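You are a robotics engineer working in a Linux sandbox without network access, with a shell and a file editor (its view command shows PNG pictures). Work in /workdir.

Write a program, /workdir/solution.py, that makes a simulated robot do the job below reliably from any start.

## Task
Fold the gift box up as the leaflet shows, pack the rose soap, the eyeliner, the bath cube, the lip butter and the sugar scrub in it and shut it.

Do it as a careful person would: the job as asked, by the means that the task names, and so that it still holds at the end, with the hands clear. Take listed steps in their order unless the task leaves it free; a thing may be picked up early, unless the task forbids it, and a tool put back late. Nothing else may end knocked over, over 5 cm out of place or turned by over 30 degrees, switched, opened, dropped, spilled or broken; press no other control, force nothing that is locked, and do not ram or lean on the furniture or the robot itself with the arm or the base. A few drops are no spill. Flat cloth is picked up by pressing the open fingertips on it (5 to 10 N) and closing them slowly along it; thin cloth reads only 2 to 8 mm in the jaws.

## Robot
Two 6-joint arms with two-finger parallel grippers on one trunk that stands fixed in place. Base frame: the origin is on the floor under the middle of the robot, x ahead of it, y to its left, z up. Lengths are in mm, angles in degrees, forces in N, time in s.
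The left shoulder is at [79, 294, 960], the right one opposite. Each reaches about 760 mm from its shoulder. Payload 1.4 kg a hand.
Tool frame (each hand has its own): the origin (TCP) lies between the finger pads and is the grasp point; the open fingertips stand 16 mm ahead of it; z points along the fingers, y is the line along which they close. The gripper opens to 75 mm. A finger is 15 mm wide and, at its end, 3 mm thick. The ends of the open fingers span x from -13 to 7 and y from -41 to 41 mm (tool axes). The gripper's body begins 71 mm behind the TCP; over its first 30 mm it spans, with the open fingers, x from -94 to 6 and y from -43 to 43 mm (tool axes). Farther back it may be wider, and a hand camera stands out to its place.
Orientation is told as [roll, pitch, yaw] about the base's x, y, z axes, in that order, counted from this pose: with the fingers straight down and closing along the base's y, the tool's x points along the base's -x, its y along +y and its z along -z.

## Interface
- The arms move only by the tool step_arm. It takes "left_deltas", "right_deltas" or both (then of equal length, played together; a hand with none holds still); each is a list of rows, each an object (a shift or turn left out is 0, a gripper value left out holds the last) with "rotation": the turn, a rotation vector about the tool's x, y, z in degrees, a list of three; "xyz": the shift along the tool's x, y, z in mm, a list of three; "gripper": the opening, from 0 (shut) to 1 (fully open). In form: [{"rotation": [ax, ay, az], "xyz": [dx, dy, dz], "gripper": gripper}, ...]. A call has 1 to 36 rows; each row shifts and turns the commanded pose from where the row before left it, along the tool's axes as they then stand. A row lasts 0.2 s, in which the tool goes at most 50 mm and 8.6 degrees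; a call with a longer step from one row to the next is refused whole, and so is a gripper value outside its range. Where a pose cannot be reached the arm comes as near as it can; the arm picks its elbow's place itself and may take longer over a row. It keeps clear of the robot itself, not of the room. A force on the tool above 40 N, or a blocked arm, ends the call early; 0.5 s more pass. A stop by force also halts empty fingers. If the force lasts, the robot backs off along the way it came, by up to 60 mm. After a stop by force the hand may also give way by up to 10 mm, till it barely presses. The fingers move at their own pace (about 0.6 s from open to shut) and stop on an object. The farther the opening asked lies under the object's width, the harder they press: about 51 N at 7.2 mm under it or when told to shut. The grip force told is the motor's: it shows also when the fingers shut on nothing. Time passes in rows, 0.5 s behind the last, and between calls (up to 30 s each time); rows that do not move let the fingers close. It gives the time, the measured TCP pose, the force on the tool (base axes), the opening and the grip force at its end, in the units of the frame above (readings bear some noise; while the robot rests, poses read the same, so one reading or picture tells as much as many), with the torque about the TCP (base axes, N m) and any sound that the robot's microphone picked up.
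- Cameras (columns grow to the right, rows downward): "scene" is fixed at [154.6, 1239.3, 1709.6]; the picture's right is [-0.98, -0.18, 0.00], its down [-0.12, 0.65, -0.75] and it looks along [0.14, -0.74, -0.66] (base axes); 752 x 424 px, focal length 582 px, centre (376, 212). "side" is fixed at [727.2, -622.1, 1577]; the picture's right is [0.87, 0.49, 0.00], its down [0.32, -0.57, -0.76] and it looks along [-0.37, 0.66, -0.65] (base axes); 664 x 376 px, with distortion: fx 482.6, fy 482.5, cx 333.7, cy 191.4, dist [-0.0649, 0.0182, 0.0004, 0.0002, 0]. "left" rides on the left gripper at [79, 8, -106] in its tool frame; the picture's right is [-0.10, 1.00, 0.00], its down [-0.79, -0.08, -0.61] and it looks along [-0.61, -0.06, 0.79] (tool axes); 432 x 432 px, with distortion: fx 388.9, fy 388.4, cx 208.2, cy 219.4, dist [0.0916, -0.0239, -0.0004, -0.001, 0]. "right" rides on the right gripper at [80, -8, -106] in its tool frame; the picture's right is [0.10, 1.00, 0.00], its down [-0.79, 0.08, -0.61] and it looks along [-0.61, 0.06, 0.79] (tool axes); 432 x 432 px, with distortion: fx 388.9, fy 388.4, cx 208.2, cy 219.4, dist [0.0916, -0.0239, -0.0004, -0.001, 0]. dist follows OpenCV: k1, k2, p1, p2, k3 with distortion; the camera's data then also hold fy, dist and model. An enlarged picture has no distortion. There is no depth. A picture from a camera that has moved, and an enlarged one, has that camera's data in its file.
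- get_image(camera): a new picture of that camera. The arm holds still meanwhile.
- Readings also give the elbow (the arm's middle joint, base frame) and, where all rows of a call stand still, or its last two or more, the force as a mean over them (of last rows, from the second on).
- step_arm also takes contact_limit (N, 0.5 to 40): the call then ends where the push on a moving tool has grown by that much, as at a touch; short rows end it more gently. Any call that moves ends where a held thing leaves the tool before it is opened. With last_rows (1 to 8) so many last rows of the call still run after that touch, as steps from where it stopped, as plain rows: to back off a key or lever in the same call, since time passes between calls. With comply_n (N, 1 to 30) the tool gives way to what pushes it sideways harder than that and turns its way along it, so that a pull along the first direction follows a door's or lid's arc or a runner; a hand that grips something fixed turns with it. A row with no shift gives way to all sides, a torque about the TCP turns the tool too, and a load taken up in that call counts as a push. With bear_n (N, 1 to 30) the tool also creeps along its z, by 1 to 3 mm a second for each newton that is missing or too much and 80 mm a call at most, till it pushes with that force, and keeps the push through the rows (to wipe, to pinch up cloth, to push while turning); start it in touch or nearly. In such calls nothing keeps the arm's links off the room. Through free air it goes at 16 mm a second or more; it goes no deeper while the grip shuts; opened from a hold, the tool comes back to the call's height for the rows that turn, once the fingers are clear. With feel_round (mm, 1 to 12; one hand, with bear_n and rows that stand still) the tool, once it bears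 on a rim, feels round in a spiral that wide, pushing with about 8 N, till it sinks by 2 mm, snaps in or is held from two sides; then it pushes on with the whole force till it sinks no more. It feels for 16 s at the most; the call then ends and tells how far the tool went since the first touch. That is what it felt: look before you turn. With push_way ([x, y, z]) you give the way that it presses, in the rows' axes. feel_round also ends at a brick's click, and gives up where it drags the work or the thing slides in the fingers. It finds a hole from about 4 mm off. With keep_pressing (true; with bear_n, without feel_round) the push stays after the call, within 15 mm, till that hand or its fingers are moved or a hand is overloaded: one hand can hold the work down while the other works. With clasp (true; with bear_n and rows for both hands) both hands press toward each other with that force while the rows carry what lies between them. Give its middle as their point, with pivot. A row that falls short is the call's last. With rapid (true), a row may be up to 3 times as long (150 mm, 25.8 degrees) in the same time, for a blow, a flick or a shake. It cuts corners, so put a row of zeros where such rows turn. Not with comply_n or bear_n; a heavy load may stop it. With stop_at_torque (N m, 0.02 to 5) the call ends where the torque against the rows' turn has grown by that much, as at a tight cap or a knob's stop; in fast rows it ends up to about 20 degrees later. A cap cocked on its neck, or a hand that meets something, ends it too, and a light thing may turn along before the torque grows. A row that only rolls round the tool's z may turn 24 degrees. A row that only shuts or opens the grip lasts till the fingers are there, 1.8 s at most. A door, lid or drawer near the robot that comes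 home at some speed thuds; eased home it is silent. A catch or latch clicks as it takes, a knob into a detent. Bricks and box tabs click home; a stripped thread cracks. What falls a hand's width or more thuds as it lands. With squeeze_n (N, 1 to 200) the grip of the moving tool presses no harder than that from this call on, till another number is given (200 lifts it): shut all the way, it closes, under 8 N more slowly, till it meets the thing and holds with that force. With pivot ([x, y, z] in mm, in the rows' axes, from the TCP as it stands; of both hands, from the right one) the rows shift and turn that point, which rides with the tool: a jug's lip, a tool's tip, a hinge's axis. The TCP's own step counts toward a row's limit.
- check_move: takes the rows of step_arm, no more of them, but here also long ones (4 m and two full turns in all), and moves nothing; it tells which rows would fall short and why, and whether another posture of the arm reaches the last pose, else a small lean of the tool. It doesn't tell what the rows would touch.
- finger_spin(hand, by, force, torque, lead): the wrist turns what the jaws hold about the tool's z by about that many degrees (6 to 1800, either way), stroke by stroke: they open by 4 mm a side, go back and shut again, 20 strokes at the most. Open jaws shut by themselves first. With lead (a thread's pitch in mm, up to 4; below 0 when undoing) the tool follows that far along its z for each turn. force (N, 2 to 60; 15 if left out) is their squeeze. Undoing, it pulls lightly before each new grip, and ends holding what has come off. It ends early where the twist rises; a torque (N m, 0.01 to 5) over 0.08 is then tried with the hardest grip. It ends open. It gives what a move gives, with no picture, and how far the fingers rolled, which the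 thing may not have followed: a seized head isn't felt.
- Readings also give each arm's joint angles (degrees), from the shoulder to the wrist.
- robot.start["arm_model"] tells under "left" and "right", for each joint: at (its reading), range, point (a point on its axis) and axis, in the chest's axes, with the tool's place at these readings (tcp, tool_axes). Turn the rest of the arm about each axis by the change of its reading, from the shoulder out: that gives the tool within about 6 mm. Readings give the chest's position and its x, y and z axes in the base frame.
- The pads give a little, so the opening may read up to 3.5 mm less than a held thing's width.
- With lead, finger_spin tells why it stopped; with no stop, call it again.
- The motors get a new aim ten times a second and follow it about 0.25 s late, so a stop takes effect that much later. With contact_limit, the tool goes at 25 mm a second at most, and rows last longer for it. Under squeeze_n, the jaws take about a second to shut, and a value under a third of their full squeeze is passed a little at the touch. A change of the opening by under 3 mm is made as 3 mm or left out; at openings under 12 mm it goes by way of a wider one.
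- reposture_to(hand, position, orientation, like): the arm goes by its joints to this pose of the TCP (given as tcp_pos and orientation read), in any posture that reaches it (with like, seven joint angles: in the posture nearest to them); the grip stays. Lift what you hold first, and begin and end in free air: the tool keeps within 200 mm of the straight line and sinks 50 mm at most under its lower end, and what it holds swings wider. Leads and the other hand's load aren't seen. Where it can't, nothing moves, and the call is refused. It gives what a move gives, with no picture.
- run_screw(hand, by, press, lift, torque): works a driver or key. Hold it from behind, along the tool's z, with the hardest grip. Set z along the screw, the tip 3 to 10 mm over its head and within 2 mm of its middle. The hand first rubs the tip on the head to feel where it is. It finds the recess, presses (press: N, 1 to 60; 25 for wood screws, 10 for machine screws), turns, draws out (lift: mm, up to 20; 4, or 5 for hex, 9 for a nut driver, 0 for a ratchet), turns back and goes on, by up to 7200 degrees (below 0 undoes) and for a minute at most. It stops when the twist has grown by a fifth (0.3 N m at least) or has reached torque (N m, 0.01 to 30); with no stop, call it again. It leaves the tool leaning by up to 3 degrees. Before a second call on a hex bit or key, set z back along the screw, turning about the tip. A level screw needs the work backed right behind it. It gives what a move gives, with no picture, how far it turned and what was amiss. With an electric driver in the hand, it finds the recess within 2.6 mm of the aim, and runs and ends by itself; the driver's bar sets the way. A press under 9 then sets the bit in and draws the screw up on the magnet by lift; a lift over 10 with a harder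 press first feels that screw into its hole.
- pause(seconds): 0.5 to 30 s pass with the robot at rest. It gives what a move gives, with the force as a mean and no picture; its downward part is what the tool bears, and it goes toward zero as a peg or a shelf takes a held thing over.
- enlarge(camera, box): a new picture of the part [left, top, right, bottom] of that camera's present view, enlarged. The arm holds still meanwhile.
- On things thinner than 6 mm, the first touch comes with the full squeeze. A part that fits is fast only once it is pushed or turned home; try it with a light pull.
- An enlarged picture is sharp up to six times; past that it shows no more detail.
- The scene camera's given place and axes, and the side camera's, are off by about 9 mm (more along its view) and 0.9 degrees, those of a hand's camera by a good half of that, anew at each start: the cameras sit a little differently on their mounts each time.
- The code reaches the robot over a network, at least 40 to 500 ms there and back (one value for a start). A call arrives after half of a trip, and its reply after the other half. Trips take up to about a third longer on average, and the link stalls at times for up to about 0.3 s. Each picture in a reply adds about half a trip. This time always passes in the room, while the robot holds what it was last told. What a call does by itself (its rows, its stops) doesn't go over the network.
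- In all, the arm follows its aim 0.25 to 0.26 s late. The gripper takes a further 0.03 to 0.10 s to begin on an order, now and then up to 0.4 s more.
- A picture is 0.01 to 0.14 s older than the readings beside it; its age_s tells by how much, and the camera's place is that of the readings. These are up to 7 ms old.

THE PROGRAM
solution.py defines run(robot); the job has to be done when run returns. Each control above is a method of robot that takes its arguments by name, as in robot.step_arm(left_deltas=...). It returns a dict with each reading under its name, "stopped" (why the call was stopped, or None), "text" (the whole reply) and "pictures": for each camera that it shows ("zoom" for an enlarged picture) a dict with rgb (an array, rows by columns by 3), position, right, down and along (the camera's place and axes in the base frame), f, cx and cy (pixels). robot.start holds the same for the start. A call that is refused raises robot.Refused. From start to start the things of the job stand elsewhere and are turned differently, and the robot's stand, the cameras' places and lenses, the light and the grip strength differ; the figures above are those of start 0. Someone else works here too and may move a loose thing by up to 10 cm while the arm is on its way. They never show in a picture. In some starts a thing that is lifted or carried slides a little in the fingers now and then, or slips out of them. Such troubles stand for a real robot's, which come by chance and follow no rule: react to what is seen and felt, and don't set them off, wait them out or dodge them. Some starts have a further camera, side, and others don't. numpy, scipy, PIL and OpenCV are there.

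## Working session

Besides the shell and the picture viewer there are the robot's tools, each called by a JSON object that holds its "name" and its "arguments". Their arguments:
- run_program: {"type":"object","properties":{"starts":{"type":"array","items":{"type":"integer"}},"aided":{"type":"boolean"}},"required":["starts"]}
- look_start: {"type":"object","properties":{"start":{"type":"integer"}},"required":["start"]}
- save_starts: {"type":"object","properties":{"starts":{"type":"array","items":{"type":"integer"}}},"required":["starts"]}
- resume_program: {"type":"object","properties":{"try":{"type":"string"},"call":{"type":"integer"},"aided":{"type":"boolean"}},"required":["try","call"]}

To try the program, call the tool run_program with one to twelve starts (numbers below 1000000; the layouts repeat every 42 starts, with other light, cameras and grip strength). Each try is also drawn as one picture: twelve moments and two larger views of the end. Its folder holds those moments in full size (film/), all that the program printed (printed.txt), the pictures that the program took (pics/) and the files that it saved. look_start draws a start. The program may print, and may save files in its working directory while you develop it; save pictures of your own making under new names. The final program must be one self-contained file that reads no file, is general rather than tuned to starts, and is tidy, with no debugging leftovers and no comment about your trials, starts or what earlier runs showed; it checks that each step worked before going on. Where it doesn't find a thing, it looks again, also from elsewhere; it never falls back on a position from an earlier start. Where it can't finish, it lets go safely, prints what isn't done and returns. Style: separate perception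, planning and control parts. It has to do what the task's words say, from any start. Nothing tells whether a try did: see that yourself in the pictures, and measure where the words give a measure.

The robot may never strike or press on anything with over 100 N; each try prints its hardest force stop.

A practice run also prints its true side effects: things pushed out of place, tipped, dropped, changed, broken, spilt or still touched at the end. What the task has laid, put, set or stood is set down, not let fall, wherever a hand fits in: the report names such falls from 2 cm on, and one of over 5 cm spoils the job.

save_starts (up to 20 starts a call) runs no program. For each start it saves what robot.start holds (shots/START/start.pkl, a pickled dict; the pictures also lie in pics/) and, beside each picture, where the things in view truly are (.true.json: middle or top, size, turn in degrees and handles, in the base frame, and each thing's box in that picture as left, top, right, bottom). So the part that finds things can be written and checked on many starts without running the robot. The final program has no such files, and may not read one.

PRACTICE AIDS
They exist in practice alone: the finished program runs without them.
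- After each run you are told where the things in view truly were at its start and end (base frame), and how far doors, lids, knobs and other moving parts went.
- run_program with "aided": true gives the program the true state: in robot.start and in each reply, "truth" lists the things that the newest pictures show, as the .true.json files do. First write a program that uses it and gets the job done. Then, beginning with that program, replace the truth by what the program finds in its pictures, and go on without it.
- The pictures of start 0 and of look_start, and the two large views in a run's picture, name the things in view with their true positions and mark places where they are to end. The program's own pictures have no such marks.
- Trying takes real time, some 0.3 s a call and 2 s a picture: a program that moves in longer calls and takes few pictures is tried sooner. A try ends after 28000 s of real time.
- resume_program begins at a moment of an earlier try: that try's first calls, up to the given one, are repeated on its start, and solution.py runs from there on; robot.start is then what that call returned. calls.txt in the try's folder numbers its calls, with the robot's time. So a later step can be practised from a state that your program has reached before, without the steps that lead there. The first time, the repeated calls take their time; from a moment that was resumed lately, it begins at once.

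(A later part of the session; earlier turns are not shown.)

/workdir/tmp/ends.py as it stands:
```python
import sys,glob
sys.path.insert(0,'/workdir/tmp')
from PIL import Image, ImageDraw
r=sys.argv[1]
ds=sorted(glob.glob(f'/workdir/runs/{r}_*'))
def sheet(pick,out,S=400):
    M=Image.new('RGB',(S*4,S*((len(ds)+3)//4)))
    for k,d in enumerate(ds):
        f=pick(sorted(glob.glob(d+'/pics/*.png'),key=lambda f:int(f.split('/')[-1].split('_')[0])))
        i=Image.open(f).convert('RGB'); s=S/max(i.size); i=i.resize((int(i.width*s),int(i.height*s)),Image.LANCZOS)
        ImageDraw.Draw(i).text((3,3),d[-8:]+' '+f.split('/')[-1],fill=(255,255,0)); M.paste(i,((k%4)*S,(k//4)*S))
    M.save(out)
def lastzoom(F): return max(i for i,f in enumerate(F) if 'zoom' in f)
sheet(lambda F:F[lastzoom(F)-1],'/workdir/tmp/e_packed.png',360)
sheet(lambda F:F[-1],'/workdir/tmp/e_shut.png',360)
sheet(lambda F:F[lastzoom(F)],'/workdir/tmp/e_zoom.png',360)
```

{"name": "run_program", "arguments": {"starts": [712,713,714,715,716,717,718,719,720,721,722,723]}}

```text
start 712: the program ran to its end; ended at 1361 s after 682 calls; force stops 1, the hardest at 40 N; side effects: none; picture: runs/065_start712/film.png
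truly, at the start (base frame, mm): gift box middle [461.0, 93.0, 741.0], turned 16.0 degrees; rose soap middle [446.0, -269.0, 750.0], turned 42.0 degrees; gift box inside top [460.0, 95.0, 743.0], turned 16.0 degrees; eyeliner middle [509.0, -179.0, 749.0], turned -88.0 degrees; bath cube middle [617.0, -245.0, 750.0], turned 95.0 degrees; lip butter middle [574.0, -153.0, 749.0], turned -90.0 degrees; sugar scrub middle [554.0, -310.0, 750.0], turned 176.0 degrees; gift box left side middle [357.0, 64.0, 741.0], turned to -0.0 degrees (shut 90.0, open 0.0); gift box left front ear middle [388.0, -45.0, 741.0], turned to -0.0 degrees (shut 90.0, open 0.0); gift box left back ear middle [326.0, 172.0, 741.0], turned to 0.0 degrees (shut 90.0, open 0.0); gift box front wall middle [492.0, -15.0, 741.0], turned to -0.0 degrees (shut 90.0, open 0.0); gift box back wall middle [430.0, 202.0, 741.0], turned to -0.0 degrees (shut 90.0, open 0.0); gift box wall top middle [500.0, -44.0, 741.0], turned to -0.0 degrees (shut 90.0, open 0.0); gift box inner wall middle [508.0, -73.0, 741.0], turned to -0.0 degrees (shut 90.0, open 0.0); gift box left lid wing middle [305.0, 283.0, 741.0], turned to 0.0 degrees (shut 90.0, open 0.0); gift box right side middle [565.0, 123.0, 741.0], turned to -0.0 degrees (shut 90.0, open 0.0)
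truly, at the end (base frame, mm): gift box middle [451.0, -6.0, 741.0], turned 1.0 degrees; rose soap middle [423.0, 30.0, 753.0], turned -14.0 degrees; gift box inside top [451.0, -4.0, 743.0], turned 1.0 degrees; eyeliner middle [451.0, -54.0, 752.0], turned 1.0 degrees; bath cube middle [489.0, 32.0, 753.0], turned 90.0 degrees; lip butter middle [419.0, -18.0, 753.0], turned -73.0 degrees; sugar scrub middle [477.0, -14.0, 753.0], turned 162.0 degrees
truly, parts that move: gift box left side turns from 90 (shut) to 0 (open) degrees: -0 at the start, -0 to 142 on the way, 89.6 at the end; gift box left front ear turns from 90 (shut) to 0 (open) degrees: -0 at the start, -12.2 to 153.2 on the way, 89.6 at the end; gift box left back ear turns from 90 (shut) to 0 (open) degrees: 0 at the start, -12.4 to 152.4 on the way, 89.5 at the end; gift box front wall turns from 90 (shut) to 0 (open) degrees: -0 at the start, -0.1 to 90.7 on the way, 89.5 at the end; gift box back wall turns from 90 (shut) to 0 (open) degrees: -0 at the start, -0.9 to 87.7 on the way, 87.7 at the end; gift box wall top turns from 90 (shut) to 0 (open) degrees: -0 at the start, -0 to 92.8 on the way, 91.5 at the end; gift box inner wall turns from 90 (shut) to 0 (open) degrees: -0 at the start, -0 to 123.9 on the way, 87.8 at the end; gift box left lid wing turns from 90 (shut) to 0 (open) degrees: 0 at the start, 0 to 162.3 on the way, 94.8 at the end
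The box is folded, packed and shut.

start 713: the program ran to its end; ended at 1630 s after 695 calls; force stops 0; side effects: none; picture: runs/065_start713/film.png
truly, at the start (base frame, mm): gift box middle [411.0, 112.0, 741.0], turned 10.0 degrees; rose soap middle [337.0, -253.0, 750.0], turned -133.0 degrees; gift box inside top [410.0, 114.0, 743.0], turned 10.0 degrees; eyeliner middle [428.0, -165.0, 749.0], turned 24.0 degrees; bath cube middle [513.0, -164.0, 750.0], turned 62.0 degrees; lip butter middle [505.0, -251.0, 749.0], turned 114.0 degrees; sugar scrub middle [630.0, -242.0, 750.0], turned 136.0 degrees; gift box left side middle [304.0, 94.0, 741.0], turned to -0.0 degrees (shut 90.0, open 0.0); gift box left front ear middle [323.0, -17.0, 741.0], turned to -0.0 degrees (shut 90.0, open 0.0); gift box left back ear middle [285.0, 205.0, 741.0], turned to 0.0 degrees (shut 90.0, open 0.0); gift box front wall middle [430.0, 1.0, 741.0], turned to -0.0 degrees (shut 90.0, open 0.0); gift box wall top middle [435.0, -29.0, 741.0], turned to -0.0 degrees (shut 90.0, open 0.0); gift box inner wall middle [440.0, -58.0, 741.0], turned to -0.0 degrees (shut 90.0, open 0.0); gift box back wall middle [392.0, 224.0, 741.0], turned to -0.0 degrees (shut 90.0, open 0.0); gift box right side middle [517.0, 130.0, 741.0], turned to -0.0 degrees (shut 90.0, open 0.0); gift box left lid wing middle [277.0, 317.0, 741.0], turned to 0.0 degrees (shut 90.0, open 0.0)
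truly, at the end (base frame, mm): gift box middle [379.0, 71.0, 741.0], turned 10.0 degrees; rose soap middle [345.0, 103.0, 753.0], turned -171.0 degrees; gift box inside top [379.0, 73.0, 743.0], turned 10.0 degrees; eyeliner middle [388.0, 25.0, 752.0], turned 10.0 degrees; bath cube middle [406.0, 113.0, 753.0], turned 100.0 degrees; lip butter middle [351.0, 57.0, 753.0], turned 124.0 degrees; sugar scrub middle [410.0, 70.0, 753.0], turned 176.0 degrees
truly, parts that move: gift box left side turns from 90 (shut) to 0 (open) degrees: -0 at the start, -0 to 137.8 on the way, 90 at the end; gift box left front ear turns from 90 (shut) to 0 (open) degrees: -0 at the start, -6.6 to 148.7 on the way, 89.6 at the end; gift box left back ear turns from 90 (shut) to 0 (open) degrees: 0 at the start, -6.6 to 152.9 on the way, 86.1 at the end; gift box front wall turns from 90 (shut) to 0 (open) degrees: -0 at the start, -0.1 to 90.8 on the way, 89.5 at the end; gift box wall top turns from 90 (shut) to 0 (open) degrees: -0 at the start, -0.2 to 89.7 on the way, 88 at the end; gift box inner wall turns from 90 (shut) to 0 (open) degrees: -0 at the start, -0.1 to 121.3 on the way, 91.2 at the end; gift box back wall turns from 90 (shut) to 0 (open) degrees: -0 at the start, -0.2 to 90.5 on the way, 87.7 at the end; gift box right side turns from 90 (shut) to 0 (open) degrees: -0 at the start, -0 to 147.5 on the way, 89.2 at the end
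The box is folded, packed and shut.

start 714: the program ran to its end; ended at 1513 s after 763 calls; force stops 0; side effects: none; picture: runs/065_start714/film.png
truly, at the start (base frame, mm): gift box middle [437.0, 259.0, 741.0], turned -14.0 degrees; rose soap middle [262.0, -38.0, 750.0], turned 44.0 degrees; gift box inside top [438.0, 261.0, 743.0], turned -14.0 degrees; eyeliner middle [421.0, -31.0, 749.0], turned -74.0 degrees; bath cube middle [500.0, 22.0, 750.0], turned 36.0 degrees; lip butter middle [373.0, -143.0, 749.0], turned -49.0 degrees; sugar scrub middle [253.0, -123.0, 750.0], turned 161.0 degrees; gift box left side middle [332.0, 285.0, 741.0], turned to -0.0 degrees (shut 90.0, open 0.0); gift box left front ear middle [305.0, 176.0, 741.0], turned to -0.0 degrees (shut 90.0, open 0.0); gift box front wall middle [410.0, 149.0, 741.0], turned to -0.0 degrees (shut 90.0, open 0.0); gift box wall top middle [402.0, 120.0, 741.0], turned to -0.0 degrees (shut 90.0, open 0.0); gift box inner wall middle [395.0, 92.0, 741.0], turned to -0.0 degrees (shut 90.0, open 0.0); gift box left back ear middle [360.0, 395.0, 741.0], turned to 0.0 degrees (shut 90.0, open 0.0); gift box back wall middle [465.0, 369.0, 741.0], turned to -0.0 degrees (shut 90.0, open 0.0); gift box right side middle [542.0, 233.0, 741.0], turned to -0.0 degrees (shut 90.0, open 0.0); gift box right front ear middle [515.0, 124.0, 741.0], turned to -0.0 degrees (shut 90.0, open 0.0)
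truly, at the end (base frame, mm): gift box middle [376.0, 75.0, 741.0], turned 8.0 degrees; rose soap middle [344.0, 106.0, 753.0], turned 8.0 degrees; gift box inside top [376.0, 77.0, 743.0], turned 8.0 degrees; eyeliner middle [379.0, 26.0, 752.0], turned 9.0 degrees; bath cube middle [404.0, 120.0, 753.0], turned 8.0 degrees; lip butter middle [347.0, 61.0, 753.0], turned -37.0 degrees; sugar scrub middle [404.0, 72.0, 753.0], turned 170.0 degrees
truly, parts that move: gift box left side turns from 90 (shut) to 0 (open) degrees: -0 at the start, -0 to 140.1 on the way, 89.6 at the end; gift box left front ear turns from 90 (shut) to 0 (open) degrees: -0 at the start, -7.9 to 157.1 on the way, 89.6 at the end; gift box front wall turns from 90 (shut) to 0 (open) degrees: -0 at the start, -2.5 to 91.4 on the way, 89.5 at the end; gift box wall top turns from 90 (shut) to 0 (open) degrees: -0 at the start, -4.2 to 89.4 on the way, 87.9 at the end; gift box inner wall turns from 90 (shut) to 0 (open) degrees: -0 at the start, -0.1 to 122.7 on the way, 91.3 at the end; gift box left back ear turns from 90 (shut) to 0 (open) degrees: 0 at the start, -8.2 to 153.8 on the way, 89.5 at the end; gift box back wall turns from 90 (shut) to 0 (open) degrees: -0 at the start, -0.2 to 87.9 on the way, 87.5 at the end; gift box right side turns from 90 (shut) to 0 (open) degrees: -0 at the start, -0 to 141.1 on the way, 89.6 at the end
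The box is folded, packed and shut.

start 715: the program ran to its end; ended at 2563 s after 1089 calls; force stops 3, the hardest at 40 N; side effects: none; picture: runs/065_start715/film.png
truly, at the start (base frame, mm): gift box middle [514.0, 307.0, 741.0], turned -5.0 degrees; rose soap middle [423.0, 58.0, 750.0], turned 80.0 degrees; gift box inside top [514.0, 308.0, 743.0], turned -5.0 degrees; eyeliner middle [664.0, -37.0, 749.0], turned -127.0 degrees; bath cube middle [524.0, 3.0, 750.0], turned 167.0 degrees; lip butter middle [441.0, -175.0, 749.0], turned -13.0 degrees; sugar scrub middle [460.0, -98.0, 750.0], turned 48.0 degrees; gift box left front ear middle [396.0, 204.0, 741.0], turned to -0.0 degrees (shut 90.0, open 0.0); gift box left side middle [406.0, 316.0, 741.0], turned to -0.0 degrees (shut 90.0, open 0.0); gift box front wall middle [504.0, 194.0, 741.0], turned to -0.0 degrees (shut 90.0, open 0.0); gift box wall top middle [501.0, 164.0, 741.0], turned to -0.0 degrees (shut 90.0, open 0.0); gift box inner wall middle [499.0, 135.0, 741.0], turned to -0.0 degrees (shut 90.0, open 0.0); gift box left back ear middle [416.0, 428.0, 741.0], turned to 0.0 degrees (shut 90.0, open 0.0); gift box right front ear middle [612.0, 185.0, 741.0], turned to -0.0 degrees (shut 90.0, open 0.0); gift box back wall middle [523.0, 420.0, 741.0], turned to -0.0 degrees (shut 90.0, open 0.0); gift box right side middle [621.0, 297.0, 741.0], turned to -0.0 degrees (shut 90.0, open 0.0)
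truly, at the end (base frame, mm): gift box middle [479.0, -50.0, 741.0], turned 10.0 degrees; rose soap middle [444.0, -15.0, 753.0], turned -177.0 degrees; eyeliner middle [487.0, -96.0, 752.0], turned -170.0 degrees; bath cube middle [514.0, -9.0, 753.0], turned 177.0 degrees; lip butter middle [451.0, -63.0, 753.0], turned -3.0 degrees
truly, parts that move: gift box left front ear turns from 90 (shut) to 0 (open) degrees: -0 at the start, -6 to 150.5 on the way, 89.6 at the end; gift box left side turns from 90 (shut) to 0 (open) degrees: -0 at the start, -0 to 138 on the way, 89.5 at the end; gift box front wall turns from 90 (shut) to 0 (open) degrees: -0 at the start, -0.1 to 92.7 on the way, 89.5 at the end; gift box wall top turns from 90 (shut) to 0 (open) degrees: -0 at the start, -0.1 to 90.2 on the way, 89 at the end; gift box inner wall turns from 90 (shut) to 0 (open) degrees: -0 at the start, -0 to 121.8 on the way, 90.2 at the end; gift box left back ear turns from 90 (shut) to 0 (open) degrees: 0 at the start, -6 to 156.2 on the way, 89.6 at the end; gift box right front ear turns from 90 (shut) to 0 (open) degrees: -0 at the start, -6.7 to 153.3 on the way, 89.6 at the end; gift box back wall turns from 90 (shut) to 0 (open) degrees: -0 at the start, -0.2 to 90.5 on the way, 89.2 at the end
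The box is folded, packed and shut.

start 716: the program ran to its end; ended at 1492 s after 769 calls; force stops 0; side effects: none; picture: runs/065_start716/film.png
truly, at the start (base frame, mm): gift box middle [458.0, 144.0, 741.0], turned -8.0 degrees; rose soap middle [572.0, -213.0, 750.0], turned -23.0 degrees; gift box inside top [458.0, 146.0, 743.0], turned -8.0 degrees; eyeliner middle [699.0, -93.0, 749.0], turned 166.0 degrees; bath cube middle [420.0, -161.0, 750.0], turned 0.0 degrees; lip butter middle [419.0, -230.0, 749.0], turned 19.0 degrees; sugar scrub middle [600.0, -114.0, 750.0], turned -34.0 degrees; gift box left front ear middle [334.0, 48.0, 741.0], turned to -0.0 degrees (shut 90.0, open 0.0); gift box left side middle [351.0, 160.0, 741.0], turned to -0.0 degrees (shut 90.0, open 0.0); gift box front wall middle [441.0, 32.0, 741.0], turned to -0.0 degrees (shut 90.0, open 0.0); gift box wall top middle [437.0, 2.0, 741.0], turned to -0.0 degrees (shut 90.0, open 0.0); gift box inner wall middle [432.0, -27.0, 741.0], turned to -0.0 degrees (shut 90.0, open 0.0); gift box left back ear middle [367.0, 271.0, 741.0], turned to 0.0 degrees (shut 90.0, open 0.0); gift box back wall middle [474.0, 256.0, 741.0], turned to -0.0 degrees (shut 90.0, open 0.0); gift box right front ear middle [548.0, 17.0, 741.0], turned to -0.0 degrees (shut 90.0, open 0.0); gift box right side middle [565.0, 128.0, 741.0], turned to -0.0 degrees (shut 90.0, open 0.0)
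truly, at the end (base frame, mm): gift box middle [435.0, -1.0, 741.0], turned 10.0 degrees; rose soap middle [401.0, 31.0, 753.0], turned 10.0 degrees; gift box inside top [435.0, 0.0, 743.0], turned 10.0 degrees; eyeliner middle [444.0, -47.0, 752.0], turned -170.0 degrees; bath cube middle [462.0, 40.0, 753.0], turned 10.0 degrees; lip butter middle [406.0, -15.0, 753.0], turned 30.0 degrees; sugar scrub middle [464.0, -3.0, 753.0], turned 5.0 degrees
truly, parts that move: gift box left front ear turns from 90 (shut) to 0 (open) degrees: -0 at the start, -6.5 to 147.7 on the way, 89.6 at the end; gift box left side turns from 90 (shut) to 0 (open) degrees: -0 at the start, -0 to 139 on the way, 89.6 at the end; gift box front wall turns from 90 (shut) to 0 (open) degrees: -0 at the start, -0.1 to 90.6 on the way, 89.5 at the end; gift box wall top turns from 90 (shut) to 0 (open) degrees: -0 at the start, -0.2 to 91.6 on the way, 90.4 at the end; gift box inner wall turns from 90 (shut) to 0 (open) degrees: -0 at the start, -0 to 121.4 on the way, 88.8 at the end; gift box left back ear turns from 90 (shut) to 0 (open) degrees: 0 at the start, -6.6 to 151.3 on the way, 85.2 at the end; gift box back wall turns from 90 (shut) to 0 (open) degrees: -0 at the start, -0.6 to 90.5 on the way, 87.6 at the end; gift box right front ear turns from 90 (shut) to 0 (open) degrees: -0 at the start, -26.1 to 153.8 on the way, 89.6 at the end
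The box is folded, packed and shut.

start 717: the program ran to its end; ended at 1630 s after 752 calls; force stops 0; side effects: none; picture: runs/065_start717/film.png
truly, at the start (base frame, mm): gift box middle [347.0, 72.0, 741.0], turned 8.0 degrees; rose soap middle [217.0, -102.0, 750.0], turned -18.0 degrees; gift box inside top [347.0, 73.0, 743.0], turned 8.0 degrees; eyeliner middle [316.0, -255.0, 749.0], turned 136.0 degrees; bath cube middle [550.0, -141.0, 750.0], turned 22.0 degrees; lip butter middle [236.0, -191.0, 749.0], turned -2.0 degrees; sugar scrub middle [479.0, -177.0, 750.0], turned -180.0 degrees; gift box left side middle [240.0, 56.0, 741.0], turned to -0.0 degrees (shut 90.0, open 0.0); gift box left front ear middle [256.0, -55.0, 741.0], turned to -0.0 degrees (shut 90.0, open 0.0); gift box front wall middle [363.0, -40.0, 741.0], turned to -0.0 degrees (shut 90.0, open 0.0); gift box wall top middle [368.0, -70.0, 741.0], turned to -0.0 degrees (shut 90.0, open 0.0); gift box left back ear middle [224.0, 167.0, 741.0], turned to 0.0 degrees (shut 90.0, open 0.0); gift box inner wall middle [372.0, -99.0, 741.0], turned to -0.0 degrees (shut 90.0, open 0.0); gift box back wall middle [331.0, 184.0, 741.0], turned to -0.0 degrees (shut 90.0, open 0.0); gift box right side middle [454.0, 87.0, 741.0], turned to -0.0 degrees (shut 90.0, open 0.0); gift box right front ear middle [470.0, -24.0, 741.0], turned to -0.0 degrees (shut 90.0, open 0.0)
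truly, at the end (base frame, mm): gift box middle [377.0, 85.0, 741.0], turned 7.0 degrees; rose soap middle [341.0, 119.0, 753.0], turned 7.0 degrees; gift box inside top [377.0, 87.0, 743.0], turned 7.0 degrees; eyeliner middle [382.0, 39.0, 752.0], turned -173.0 degrees; bath cube middle [408.0, 127.0, 753.0], turned 7.0 degrees; lip butter middle [347.0, 72.0, 753.0], turned 5.0 degrees; sugar scrub middle [405.0, 78.0, 753.0], turned -173.0 degrees
truly, parts that move: gift box left side turns from 90 (shut) to 0 (open) degrees: -0 at the start, -0 to 143.7 on the way, 89.7 at the end; gift box left front ear turns from 90 (shut) to 0 (open) degrees: -0 at the start, -16.2 to 159 on the way, 89.6 at the end; gift box front wall turns from 90 (shut) to 0 (open) degrees: -0 at the start, -1 to 90.6 on the way, 89.5 at the end; gift box wall top turns from 90 (shut) to 0 (open) degrees: -0 at the start, -0 to 89.9 on the way, 88.9 at the end; gift box left back ear turns from 90 (shut) to 0 (open) degrees: 0 at the start, -16.5 to 151.8 on the way, 85.6 at the end; gift box inner wall turns from 90 (shut) to 0 (open) degrees: -0 at the start, -0 to 120.4 on the way, 90.3 at the end; gift box back wall turns from 90 (shut) to 0 (open) degrees: -0 at the start, -0.6 to 83.8 on the way, 36.3 at the end; gift box right side turns from 90 (shut) to 0 (open) degrees: -0 at the start, -0 to 148.4 on the way, 89.7 at the end
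The box is folded, packed and shut.

start 718: the program ran to its end; ended at 1407 s after 683 calls; force stops 1, the hardest at 40 N; side effects: none; picture: runs/065_start718/film.png
truly, at the start (base frame, mm): gift box middle [408.0, 129.0, 741.0], turned 10.0 degrees; rose soap middle [372.0, -152.0, 750.0], turned -37.0 degrees; gift box inside top [408.0, 131.0, 743.0], turned 10.0 degrees; eyeliner middle [457.0, -295.0, 749.0], turned -119.0 degrees; bath cube middle [518.0, -200.0, 750.0], turned 8.0 degrees; lip butter middle [617.0, -216.0, 749.0], turned -14.0 degrees; sugar scrub middle [325.0, -222.0, 750.0], turned 90.0 degrees; gift box left front ear middle [321.0, 0.0, 741.0], turned to -0.0 degrees (shut 90.0, open 0.0); gift box left side middle [301.0, 111.0, 741.0], turned to -0.0 degrees (shut 90.0, open 0.0); gift box front wall middle [428.0, 18.0, 741.0], turned to -0.0 degrees (shut 90.0, open 0.0); gift box wall top middle [433.0, -12.0, 741.0], turned to -0.0 degrees (shut 90.0, open 0.0); gift box inner wall middle [438.0, -41.0, 741.0], turned to -0.0 degrees (shut 90.0, open 0.0); gift box left back ear middle [282.0, 221.0, 741.0], turned to 0.0 degrees (shut 90.0, open 0.0); gift box back wall middle [388.0, 241.0, 741.0], turned to -0.0 degrees (shut 90.0, open 0.0); gift box right front ear middle [534.0, 37.0, 741.0], turned to -0.0 degrees (shut 90.0, open 0.0); gift box right side middle [514.0, 148.0, 741.0], turned to -0.0 degrees (shut 90.0, open 0.0)
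truly, at the end (base frame, mm): gift box middle [380.0, 89.0, 741.0], turned 10.0 degrees; rose soap middle [344.0, 119.0, 753.0], turned 10.0 degrees; gift box inside top [380.0, 91.0, 743.0], turned 10.0 degrees; eyeliner middle [388.0, 43.0, 752.0], turned -170.0 degrees; sugar scrub middle [412.0, 87.0, 753.0], turned 100.0 degrees
truly, parts that move: gift box left front ear turns from 90 (shut) to 0 (open) degrees: -0 at the start, -7.6 to 149.7 on the way, 89.6 at the end; gift box left side turns from 90 (shut) to 0 (open) degrees: -0 at the start, -0 to 139.9 on the way, 89.9 at the end; gift box front wall turns from 90 (shut) to 0 (open) degrees: -0 at the start, -0.2 to 90.5 on the way, 89.5 at the end; gift box wall top turns from 90 (shut) to 0 (open) degrees: -0 at the start, -0 to 89.3 on the way, 88.2 at the end; gift box inner wall turns from 90 (shut) to 0 (open) degrees: -0 at the start, -0.1 to 124.6 on the way, 91 at the end; gift box left back ear turns from 90 (shut) to 0 (open) degrees: 0 at the start, -7.8 to 155.4 on the way, 89.5 at the end; gift box back wall turns from 90 (shut) to 0 (open) degrees: -0 at the start, -0.4 to 90.5 on the way, 87.7 at the end; gift box right front ear turns from 90 (shut) to 0 (open) degrees: -0 at the start, -21.3 to 154.9 on the way, 89.6 at the end
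The box is folded, packed and shut.

start 719: the program ran to its end; ended at 1595 s after 764 calls; force stops 0; side effects: none; picture: runs/065_start719/film.png
truly, at the start (base frame, mm): gift box middle [422.0, 99.0, 741.0], turned -12.0 degrees; rose soap middle [385.0, -204.0, 750.0], turned 132.0 degrees; gift box inside top [423.0, 101.0, 743.0], turned -12.0 degrees; eyeliner middle [255.0, -300.0, 749.0], turned -25.0 degrees; bath cube middle [538.0, -196.0, 750.0], turned 85.0 degrees; lip butter middle [242.0, -117.0, 749.0], turned 96.0 degrees; sugar scrub middle [467.0, -295.0, 750.0], turned -134.0 degrees; gift box left front ear middle [294.0, 11.0, 741.0], turned to -0.0 degrees (shut 90.0, open 0.0); gift box left side middle [316.0, 121.0, 741.0], turned to -0.0 degrees (shut 90.0, open 0.0); gift box front wall middle [400.0, -12.0, 741.0], turned to -0.0 degrees (shut 90.0, open 0.0); gift box wall top middle [394.0, -41.0, 741.0], turned to -0.0 degrees (shut 90.0, open 0.0); gift box inner wall middle [388.0, -70.0, 741.0], turned to -0.0 degrees (shut 90.0, open 0.0); gift box left back ear middle [339.0, 231.0, 741.0], turned to 0.0 degrees (shut 90.0, open 0.0); gift box back wall middle [445.0, 210.0, 741.0], turned to -0.0 degrees (shut 90.0, open 0.0); gift box right front ear middle [506.0, -33.0, 741.0], turned to -0.0 degrees (shut 90.0, open 0.0); gift box right side middle [528.0, 77.0, 741.0], turned to -0.0 degrees (shut 90.0, open 0.0)
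truly, at the end (base frame, mm): gift box middle [370.0, 116.0, 741.0], turned 9.0 degrees; rose soap middle [338.0, 163.0, 753.0], turned -150.0 degrees; gift box inside top [369.0, 118.0, 743.0], turned 9.0 degrees; eyeliner middle [387.0, 81.0, 752.0], turned 14.0 degrees; bath cube middle [398.0, 174.0, 753.0], turned 105.0 degrees; lip butter middle [348.0, 110.0, 753.0], turned 111.0 degrees; sugar scrub middle [403.0, 123.0, 753.0], turned -121.0 degrees; gift box left back ear middle [306.0, 191.0, 768.0], turned to 89.5 degrees (shut 90.0, open 0.0); gift box back wall middle [356.0, 203.0, 768.0], turned to 87.7 degrees (shut 90.0, open 0.0)
truly, parts that move: gift box left front ear turns from 90 (shut) to 0 (open) degrees: -0 at the start, -3.8 to 150.1 on the way, 89.6 at the end; gift box left side turns from 90 (shut) to 0 (open) degrees: -0 at the start, -0 to 136 on the way, 90.7 at the end; gift box front wall turns from 90 (shut) to 0 (open) degrees: -0 at the start, -0.1 to 90.6 on the way, 89.5 at the end; gift box wall top turns from 90 (shut) to 0 (open) degrees: -0 at the start, -0.1 to 89.6 on the way, 88.1 at the end; gift box inner wall turns from 90 (shut) to 0 (open) degrees: -0 at the start, -0 to 121.9 on the way, 91.2 at the end; gift box left back ear turns from 90 (shut) to 0 (open) degrees: 0 at the start, -3.8 to 154.7 on the way, 89.5 at the end; gift box back wall turns from 90 (shut) to 0 (open) degrees: -0 at the start, -0.2 to 90.5 on the way, 87.7 at the end; gift box right front ear turns from 90 (shut) to 0 (open) degrees: -0 at the start, -23.4 to 153.5 on the way, 89.6 at the end
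The box is folded, packed and shut.

start 720: the program ran to its end; ended at 1265 s after 608 calls; force stops 0; side effects: none; picture: runs/065_start720/film.png
truly, at the start (base frame, mm): gift box middle [420.0, 95.0, 741.0], turned 24.0 degrees; rose soap middle [494.0, -188.0, 750.0], turned 163.0 degrees; gift box inside top [419.0, 97.0, 743.0], turned 24.0 degrees; eyeliner middle [364.0, -172.0, 749.0], turned -3.0 degrees; bath cube middle [398.0, -257.0, 750.0], turned 159.0 degrees; lip butter middle [320.0, -278.0, 749.0], turned -2.0 degrees; sugar scrub middle [502.0, -297.0, 750.0], turned -154.0 degrees; gift box left side middle [321.0, 52.0, 741.0], turned to 0.0 degrees (shut 90.0, open 0.0); gift box left front ear middle [366.0, -51.0, 741.0], turned to -0.0 degrees (shut 90.0, open 0.0); gift box left back ear middle [276.0, 155.0, 741.0], turned to 0.0 degrees (shut 90.0, open 0.0); gift box front wall middle [465.0, -9.0, 741.0], turned to -0.0 degrees (shut 90.0, open 0.0); gift box back wall middle [374.0, 199.0, 741.0], turned to -0.0 degrees (shut 90.0, open 0.0); gift box wall top middle [477.0, -36.0, 741.0], turned to -0.0 degrees (shut 90.0, open 0.0); gift box left lid wing middle [240.0, 262.0, 741.0], turned to 0.0 degrees (shut 90.0, open 0.0); gift box inner wall middle [489.0, -63.0, 741.0], turned to -0.0 degrees (shut 90.0, open 0.0); gift box right side middle [519.0, 139.0, 741.0], turned to -0.0 degrees (shut 90.0, open 0.0)
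truly, at the end (base frame, mm): gift box middle [415.0, -1.0, 741.0], turned 1.0 degrees; rose soap middle [384.0, 35.0, 753.0], turned -179.0 degrees; gift box inside top [415.0, 1.0, 743.0], turned 1.0 degrees; eyeliner middle [415.0, -48.0, 752.0], turned 1.0 degrees; bath cube middle [448.0, 37.0, 753.0], turned -179.0 degrees; lip butter middle [384.0, -11.0, 753.0], turned -1.0 degrees; sugar scrub middle [443.0, -9.0, 753.0], turned -153.0 degrees
truly, parts that move: gift box left side turns from 90 (shut) to 0 (open) degrees: 0 at the start, 0 to 143 on the way, 90 at the end; gift box left front ear turns from 90 (shut) to 0 (open) degrees: -0 at the start, -14.3 to 154.1 on the way, 89.6 at the end; gift box left back ear turns from 90 (shut) to 0 (open) degrees: 0 at the start, -14.5 to 152.9 on the way, 89.5 at the end; gift box front wall turns from 90 (shut) to 0 (open) degrees: -0 at the start, -0.1 to 90.7 on the way, 89.5 at the end; gift box back wall turns from 90 (shut) to 0 (open) degrees: -0 at the start, -0.4 to 90.5 on the way, 88.5 at the end; gift box wall top turns from 90 (shut) to 0 (open) degrees: -0 at the start, -0 to 89.7 on the way, 88.3 at the end; gift box left lid wing turns from 90 (shut) to 0 (open) degrees: 0 at the start, 0 to 161.4 on the way, 94.7 at the end; gift box inner wall turns from 90 (shut) to 0 (open) degrees: -0 at the start, -0 to 124.3 on the way, 90.9 at the end
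The box is folded, packed and shut.

start 721: the program ran to its end; ended at 1961 s after 754 calls; force stops 0; side effects: none; picture: runs/065_start721/film.png
truly, at the start (base frame, mm): gift box middle [452.0, 157.0, 741.0], turned -6.0 degrees; rose soap middle [497.0, -134.0, 750.0], turned -17.0 degrees; gift box inside top [452.0, 159.0, 743.0], turned -6.0 degrees; eyeliner middle [366.0, -98.0, 749.0], turned 173.0 degrees; bath cube middle [604.0, -125.0, 750.0], turned 163.0 degrees; lip butter middle [287.0, -105.0, 749.0], turned -21.0 degrees; sugar scrub middle [380.0, -180.0, 750.0], turned -138.0 degrees; gift box left front ear middle [333.0, 56.0, 741.0], turned to -0.0 degrees (shut 90.0, open 0.0); gift box left side middle [344.0, 168.0, 741.0], turned to -0.0 degrees (shut 90.0, open 0.0); gift box front wall middle [441.0, 44.0, 741.0], turned to -0.0 degrees (shut 90.0, open 0.0); gift box wall top middle [438.0, 15.0, 741.0], turned to -0.0 degrees (shut 90.0, open 0.0); gift box inner wall middle [435.0, -15.0, 741.0], turned to -0.0 degrees (shut 90.0, open 0.0); gift box left back ear middle [356.0, 280.0, 741.0], turned to 0.0 degrees (shut 90.0, open 0.0); gift box right front ear middle [548.0, 34.0, 741.0], turned to -0.0 degrees (shut 90.0, open 0.0); gift box back wall middle [463.0, 270.0, 741.0], turned to -0.0 degrees (shut 90.0, open 0.0); gift box right side middle [560.0, 146.0, 741.0], turned to -0.0 degrees (shut 90.0, open 0.0)
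truly, at the end (base frame, mm): gift box middle [435.0, -17.0, 741.0], turned 19.0 degrees; rose soap middle [392.0, 8.0, 753.0], turned 19.0 degrees; gift box inside top [434.0, -16.0, 743.0], turned 19.0 degrees; eyeliner middle [442.0, -64.0, 752.0], turned -162.0 degrees; bath cube middle [452.0, 30.0, 753.0], turned -162.0 degrees; lip butter middle [408.0, -37.0, 753.0], turned -30.0 degrees; sugar scrub middle [463.0, -17.0, 753.0], turned -150.0 degrees
truly, parts that move: gift box left front ear turns from 90 (shut) to 0 (open) degrees: -0 at the start, -4.6 to 151.9 on the way, 89.6 at the end; gift box left side turns from 90 (shut) to 0 (open) degrees: -0 at the start, -0 to 137.9 on the way, 89.6 at the end; gift box front wall turns from 90 (shut) to 0 (open) degrees: -0 at the start, -0.3 to 90.7 on the way, 89.5 at the end; gift box wall top turns from 90 (shut) to 0 (open) degrees: -0 at the start, -0 to 92.6 on the way, 91.3 at the end; gift box inner wall turns from 90 (shut) to 0 (open) degrees: -0 at the start, -0 to 122.9 on the way, 87.9 at the end; gift box left back ear turns from 90 (shut) to 0 (open) degrees: 0 at the start, -4.8 to 152.7 on the way, 86.8 at the end; gift box right front ear turns from 90 (shut) to 0 (open) degrees: -0 at the start, -17 to 144.1 on the way, 89.6 at the end; gift box back wall turns from 90 (shut) to 0 (open) degrees: -0 at the start, -0.4 to 90.5 on the way, 87.8 at the end
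The box is folded, packed and shut.

start 722: the program ran to its end; ended at 1200 s after 606 calls; force stops 0; side effects: none; picture: runs/065_start722/film.png
truly, at the start (base frame, mm): gift box middle [399.0, 260.0, 741.0], turned 41.0 degrees; rose soap middle [258.0, 2.0, 750.0], turned -95.0 degrees; gift box inside top [397.0, 262.0, 743.0], turned 41.0 degrees; eyeliner middle [350.0, -86.0, 749.0], turned -57.0 degrees; bath cube middle [365.0, 7.0, 750.0], turned -150.0 degrees; lip butter middle [461.0, 10.0, 749.0], turned -142.0 degrees; sugar scrub middle [264.0, -140.0, 750.0], turned -125.0 degrees; gift box left side middle [317.0, 189.0, 741.0], turned to -0.0 degrees (shut 90.0, open 0.0); gift box left back ear middle [243.0, 273.0, 741.0], turned to 0.0 degrees (shut 90.0, open 0.0); gift box back wall middle [324.0, 345.0, 741.0], turned to -0.0 degrees (shut 90.0, open 0.0); gift box left lid wing middle [177.0, 364.0, 741.0], turned to 0.0 degrees (shut 90.0, open 0.0); gift box left front ear middle [392.0, 105.0, 741.0], turned to -0.0 degrees (shut 90.0, open 0.0); gift box lid middle [252.0, 426.0, 741.0], turned to 0.0 degrees (shut 90.0, open 0.0); gift box front wall middle [473.0, 175.0, 741.0], turned to -0.0 degrees (shut 90.0, open 0.0); gift box right side middle [480.0, 332.0, 741.0], turned to -0.0 degrees (shut 90.0, open 0.0); gift box right back ear middle [405.0, 416.0, 741.0], turned to 0.0 degrees (shut 90.0, open 0.0)
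truly, at the end (base frame, mm): gift box middle [483.0, 139.0, 742.0], turned 20.0 degrees; rose soap middle [267.0, -46.0, 750.0], turned -95.0 degrees; gift box inside top [483.0, 140.0, 743.0], turned 20.0 degrees; eyeliner middle [350.0, -86.0, 749.0], turned -57.0 degrees; bath cube middle [546.0, -101.0, 750.0], turned -149.0 degrees; lip butter middle [448.0, -103.0, 750.0], turned -142.0 degrees; sugar scrub middle [264.0, -140.0, 750.0], turned -125.0 degrees; gift box lid flap middle [371.0, 443.0, 742.0], turned to 0.3 degrees (shut 90.0, open 0.0); gift box left lid wing middle [314.0, 316.0, 742.0], turned to 0.1 degrees (shut 90.0, open 0.0); gift box lid middle [407.0, 346.0, 741.0], turned to -0.0 degrees (shut 90.0, open 0.0); gift box right lid wing middle [497.0, 383.0, 742.0], turned to 0.1 degrees (shut 90.0, open 0.0)
truly, parts that move: gift box left side turns from 90 (shut) to 0 (open) degrees: -0 at the start, -0 to 141.2 on the way, 84.3 at the end; gift box left back ear turns from 90 (shut) to 0 (open) degrees: 0 at the start, -10.7 to 150 on the way, 83.4 at the end; gift box back wall turns from 90 (shut) to 0 (open) degrees: -0 at the start, -0.2 to 0.4 on the way, -0 at the end; gift box left lid wing turns from 90 (shut) to 0 (open) degrees: 0 at the start, 0 to 0.1 on the way, 0.1 at the end; gift box left front ear turns from 90 (shut) to 0 (open) degrees: -0 at the start, -10.5 to 156.2 on the way, 86.4 at the end; gift box lid turns from 90 (shut) to 0 (open) degrees: 0 at the start, 0 to 0.1 on the way, -0 at the end; gift box front wall turns from 90 (shut) to 0 (open) degrees: -0 at the start, -0.7 to 90.6 on the way, 52.1 at the end; gift box right side turns from 90 (shut) to 0 (open) degrees: -0 at the start, -0 to 149.1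 on the way, 87.9 at the end
Not done: roll the front wall, fold the lid's flaps, fold the back wall up, press the front wall home, pack the gifts, shut the lid, draw the hands back. Reason: the box can't be made out.

start 723: the program ran to its end; ended at 1650 s after 811 calls; force stops 1, the hardest at 40 N; side effects: none; picture: runs/065_start723/film.png
truly, at the start (base frame, mm): gift box middle [464.0, 82.0, 741.0], turned 0.0 degrees; rose soap middle [637.0, -216.0, 750.0], turned -101.0 degrees; gift box inside top [464.0, 84.0, 743.0], turned 0.0 degrees; eyeliner middle [442.0, -173.0, 749.0], turned -11.0 degrees; bath cube middle [556.0, -219.0, 750.0], turned 115.0 degrees; lip butter middle [333.0, -242.0, 749.0], turned 39.0 degrees; sugar scrub middle [480.0, -273.0, 750.0], turned 32.0 degrees; gift box left front ear middle [355.0, -30.0, 741.0], turned to -0.0 degrees (shut 90.0, open 0.0); gift box left side middle [355.0, 82.0, 741.0], turned to -0.0 degrees (shut 90.0, open 0.0); gift box left back ear middle [356.0, 195.0, 741.0], turned to 0.0 degrees (shut 90.0, open 0.0); gift box front wall middle [463.0, -31.0, 741.0], turned to -0.0 degrees (shut 90.0, open 0.0); gift box wall top middle [463.0, -61.0, 741.0], turned to -0.0 degrees (shut 90.0, open 0.0); gift box inner wall middle [463.0, -91.0, 741.0], turned to -0.0 degrees (shut 90.0, open 0.0); gift box back wall middle [464.0, 195.0, 741.0], turned to -0.0 degrees (shut 90.0, open 0.0); gift box right front ear middle [571.0, -31.0, 741.0], turned to -0.0 degrees (shut 90.0, open 0.0); gift box left lid wing middle [367.0, 307.0, 741.0], turned to 0.0 degrees (shut 90.0, open 0.0)
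truly, at the end (base frame, mm): gift box middle [427.0, 1.0, 741.0], turned 0.0 degrees; rose soap middle [399.0, 39.0, 753.0], turned 0.0 degrees; gift box inside top [427.0, 3.0, 743.0], turned 0.0 degrees; eyeliner middle [429.0, -46.0, 752.0], turned 0.0 degrees; bath cube middle [461.0, 40.0, 753.0], turned 92.0 degrees; lip butter middle [397.0, -7.0, 753.0], turned 40.0 degrees; sugar scrub middle [455.0, -8.0, 753.0], turned 43.0 degrees
truly, parts that move: gift box left front ear turns from 90 (shut) to 0 (open) degrees: -0 at the start, -9.1 to 154.5 on the way, 89.6 at the end; gift box left side turns from 90 (shut) to 0 (open) degrees: -0 at the start, -0 to 140.6 on the way, 89.6 at the end; gift box left back ear turns from 90 (shut) to 0 (open) degrees: 0 at the start, -9.3 to 155 on the way, 86.8 at the end; gift box front wall turns from 90 (shut) to 0 (open) degrees: -0 at the start, -0.2 to 90.6 on the way, 89.5 at the end; gift box wall top turns from 90 (shut) to 0 (open) degrees: -0 at the start, -0 to 90.4 on the way, 89.5 at the end; gift box inner wall turns from 90 (shut) to 0 (open) degrees: -0 at the start, -0 to 126.1 on the way, 89.7 at the end; gift box back wall turns from 90 (shut) to 0 (open) degrees: -0 at the start, -1.1 to 90.5 on the way, 87.7 at the end; gift box right front ear turns from 90 (shut) to 0 (open) degrees: -0 at the start, -9.5 to 149.5 on the way, 89.6 at the end
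The box is folded, packed and shut.
```

```bash
cd /workdir; python3 tmp/ends.py 065; tail -50 runs/065_start717/calls.txt | tr '\n' ';'; ls runs/065_start717/pics | grep png | tail -12
```

```text
703 1515.4 s step_arm;704 1515.6 s get_image;705 1516.8 s step_arm;706 1517.6 s step_arm;707 1518.5 s step_arm;708 1519.4 s step_arm;709 1520.3 s step_arm;710 1521.6 s step_arm;711 1523.8 s step_arm;712 1528.9 s step_arm;713 1529.8 s step_arm;714 1530.7 s step_arm;715 1531.6 s step_arm;716 1532.4 s step_arm;717 1533.3 s step_arm;718 1534.8 s step_arm;719 1536.9 s step_arm;720 1537.8 s step_arm;721 1537.9 s get_image;722 1542.8 s step_arm;723 1543.7 s step_arm;724 1544.8 s step_arm;725 1547.7 s step_arm;726 1548.5 s step_arm;727 1549.6 s step_arm;728 1551.8 s step_arm;729 1553.5 s step_arm;730 1555.2 s step_arm;731 1556.8 s step_arm;732 1558.6 s step_arm;733 1560.8 s step_arm;734 1561.6 s step_arm;735 1563.9 s step_arm;736 1564.8 s step_arm;737 1566.5 s step_arm;738 1568.1 s step_arm;739 1569.8 s step_arm;740 1571.5 s step_arm;741 1572.6 s step_arm;742 1577.3 s pause;743 1579.3 s step_arm;744 1581.4 s step_arm;745 1585.1 s step_arm;746 1589.2 s step_arm;747 1619.9 s pause;748 1620.0 s enlarge;749 1624.6 s step_arm;750 1624.8 s get_image;751 1626.0 s step_arm;752 1629.9 s step_arm;688_right.png
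703_right.png
705_right.png
722_right.png
724_right.png
741_right.png
745_left.png
757_left.png
761_right.png
778_right.png
806_zoom.png
808_right.png
```

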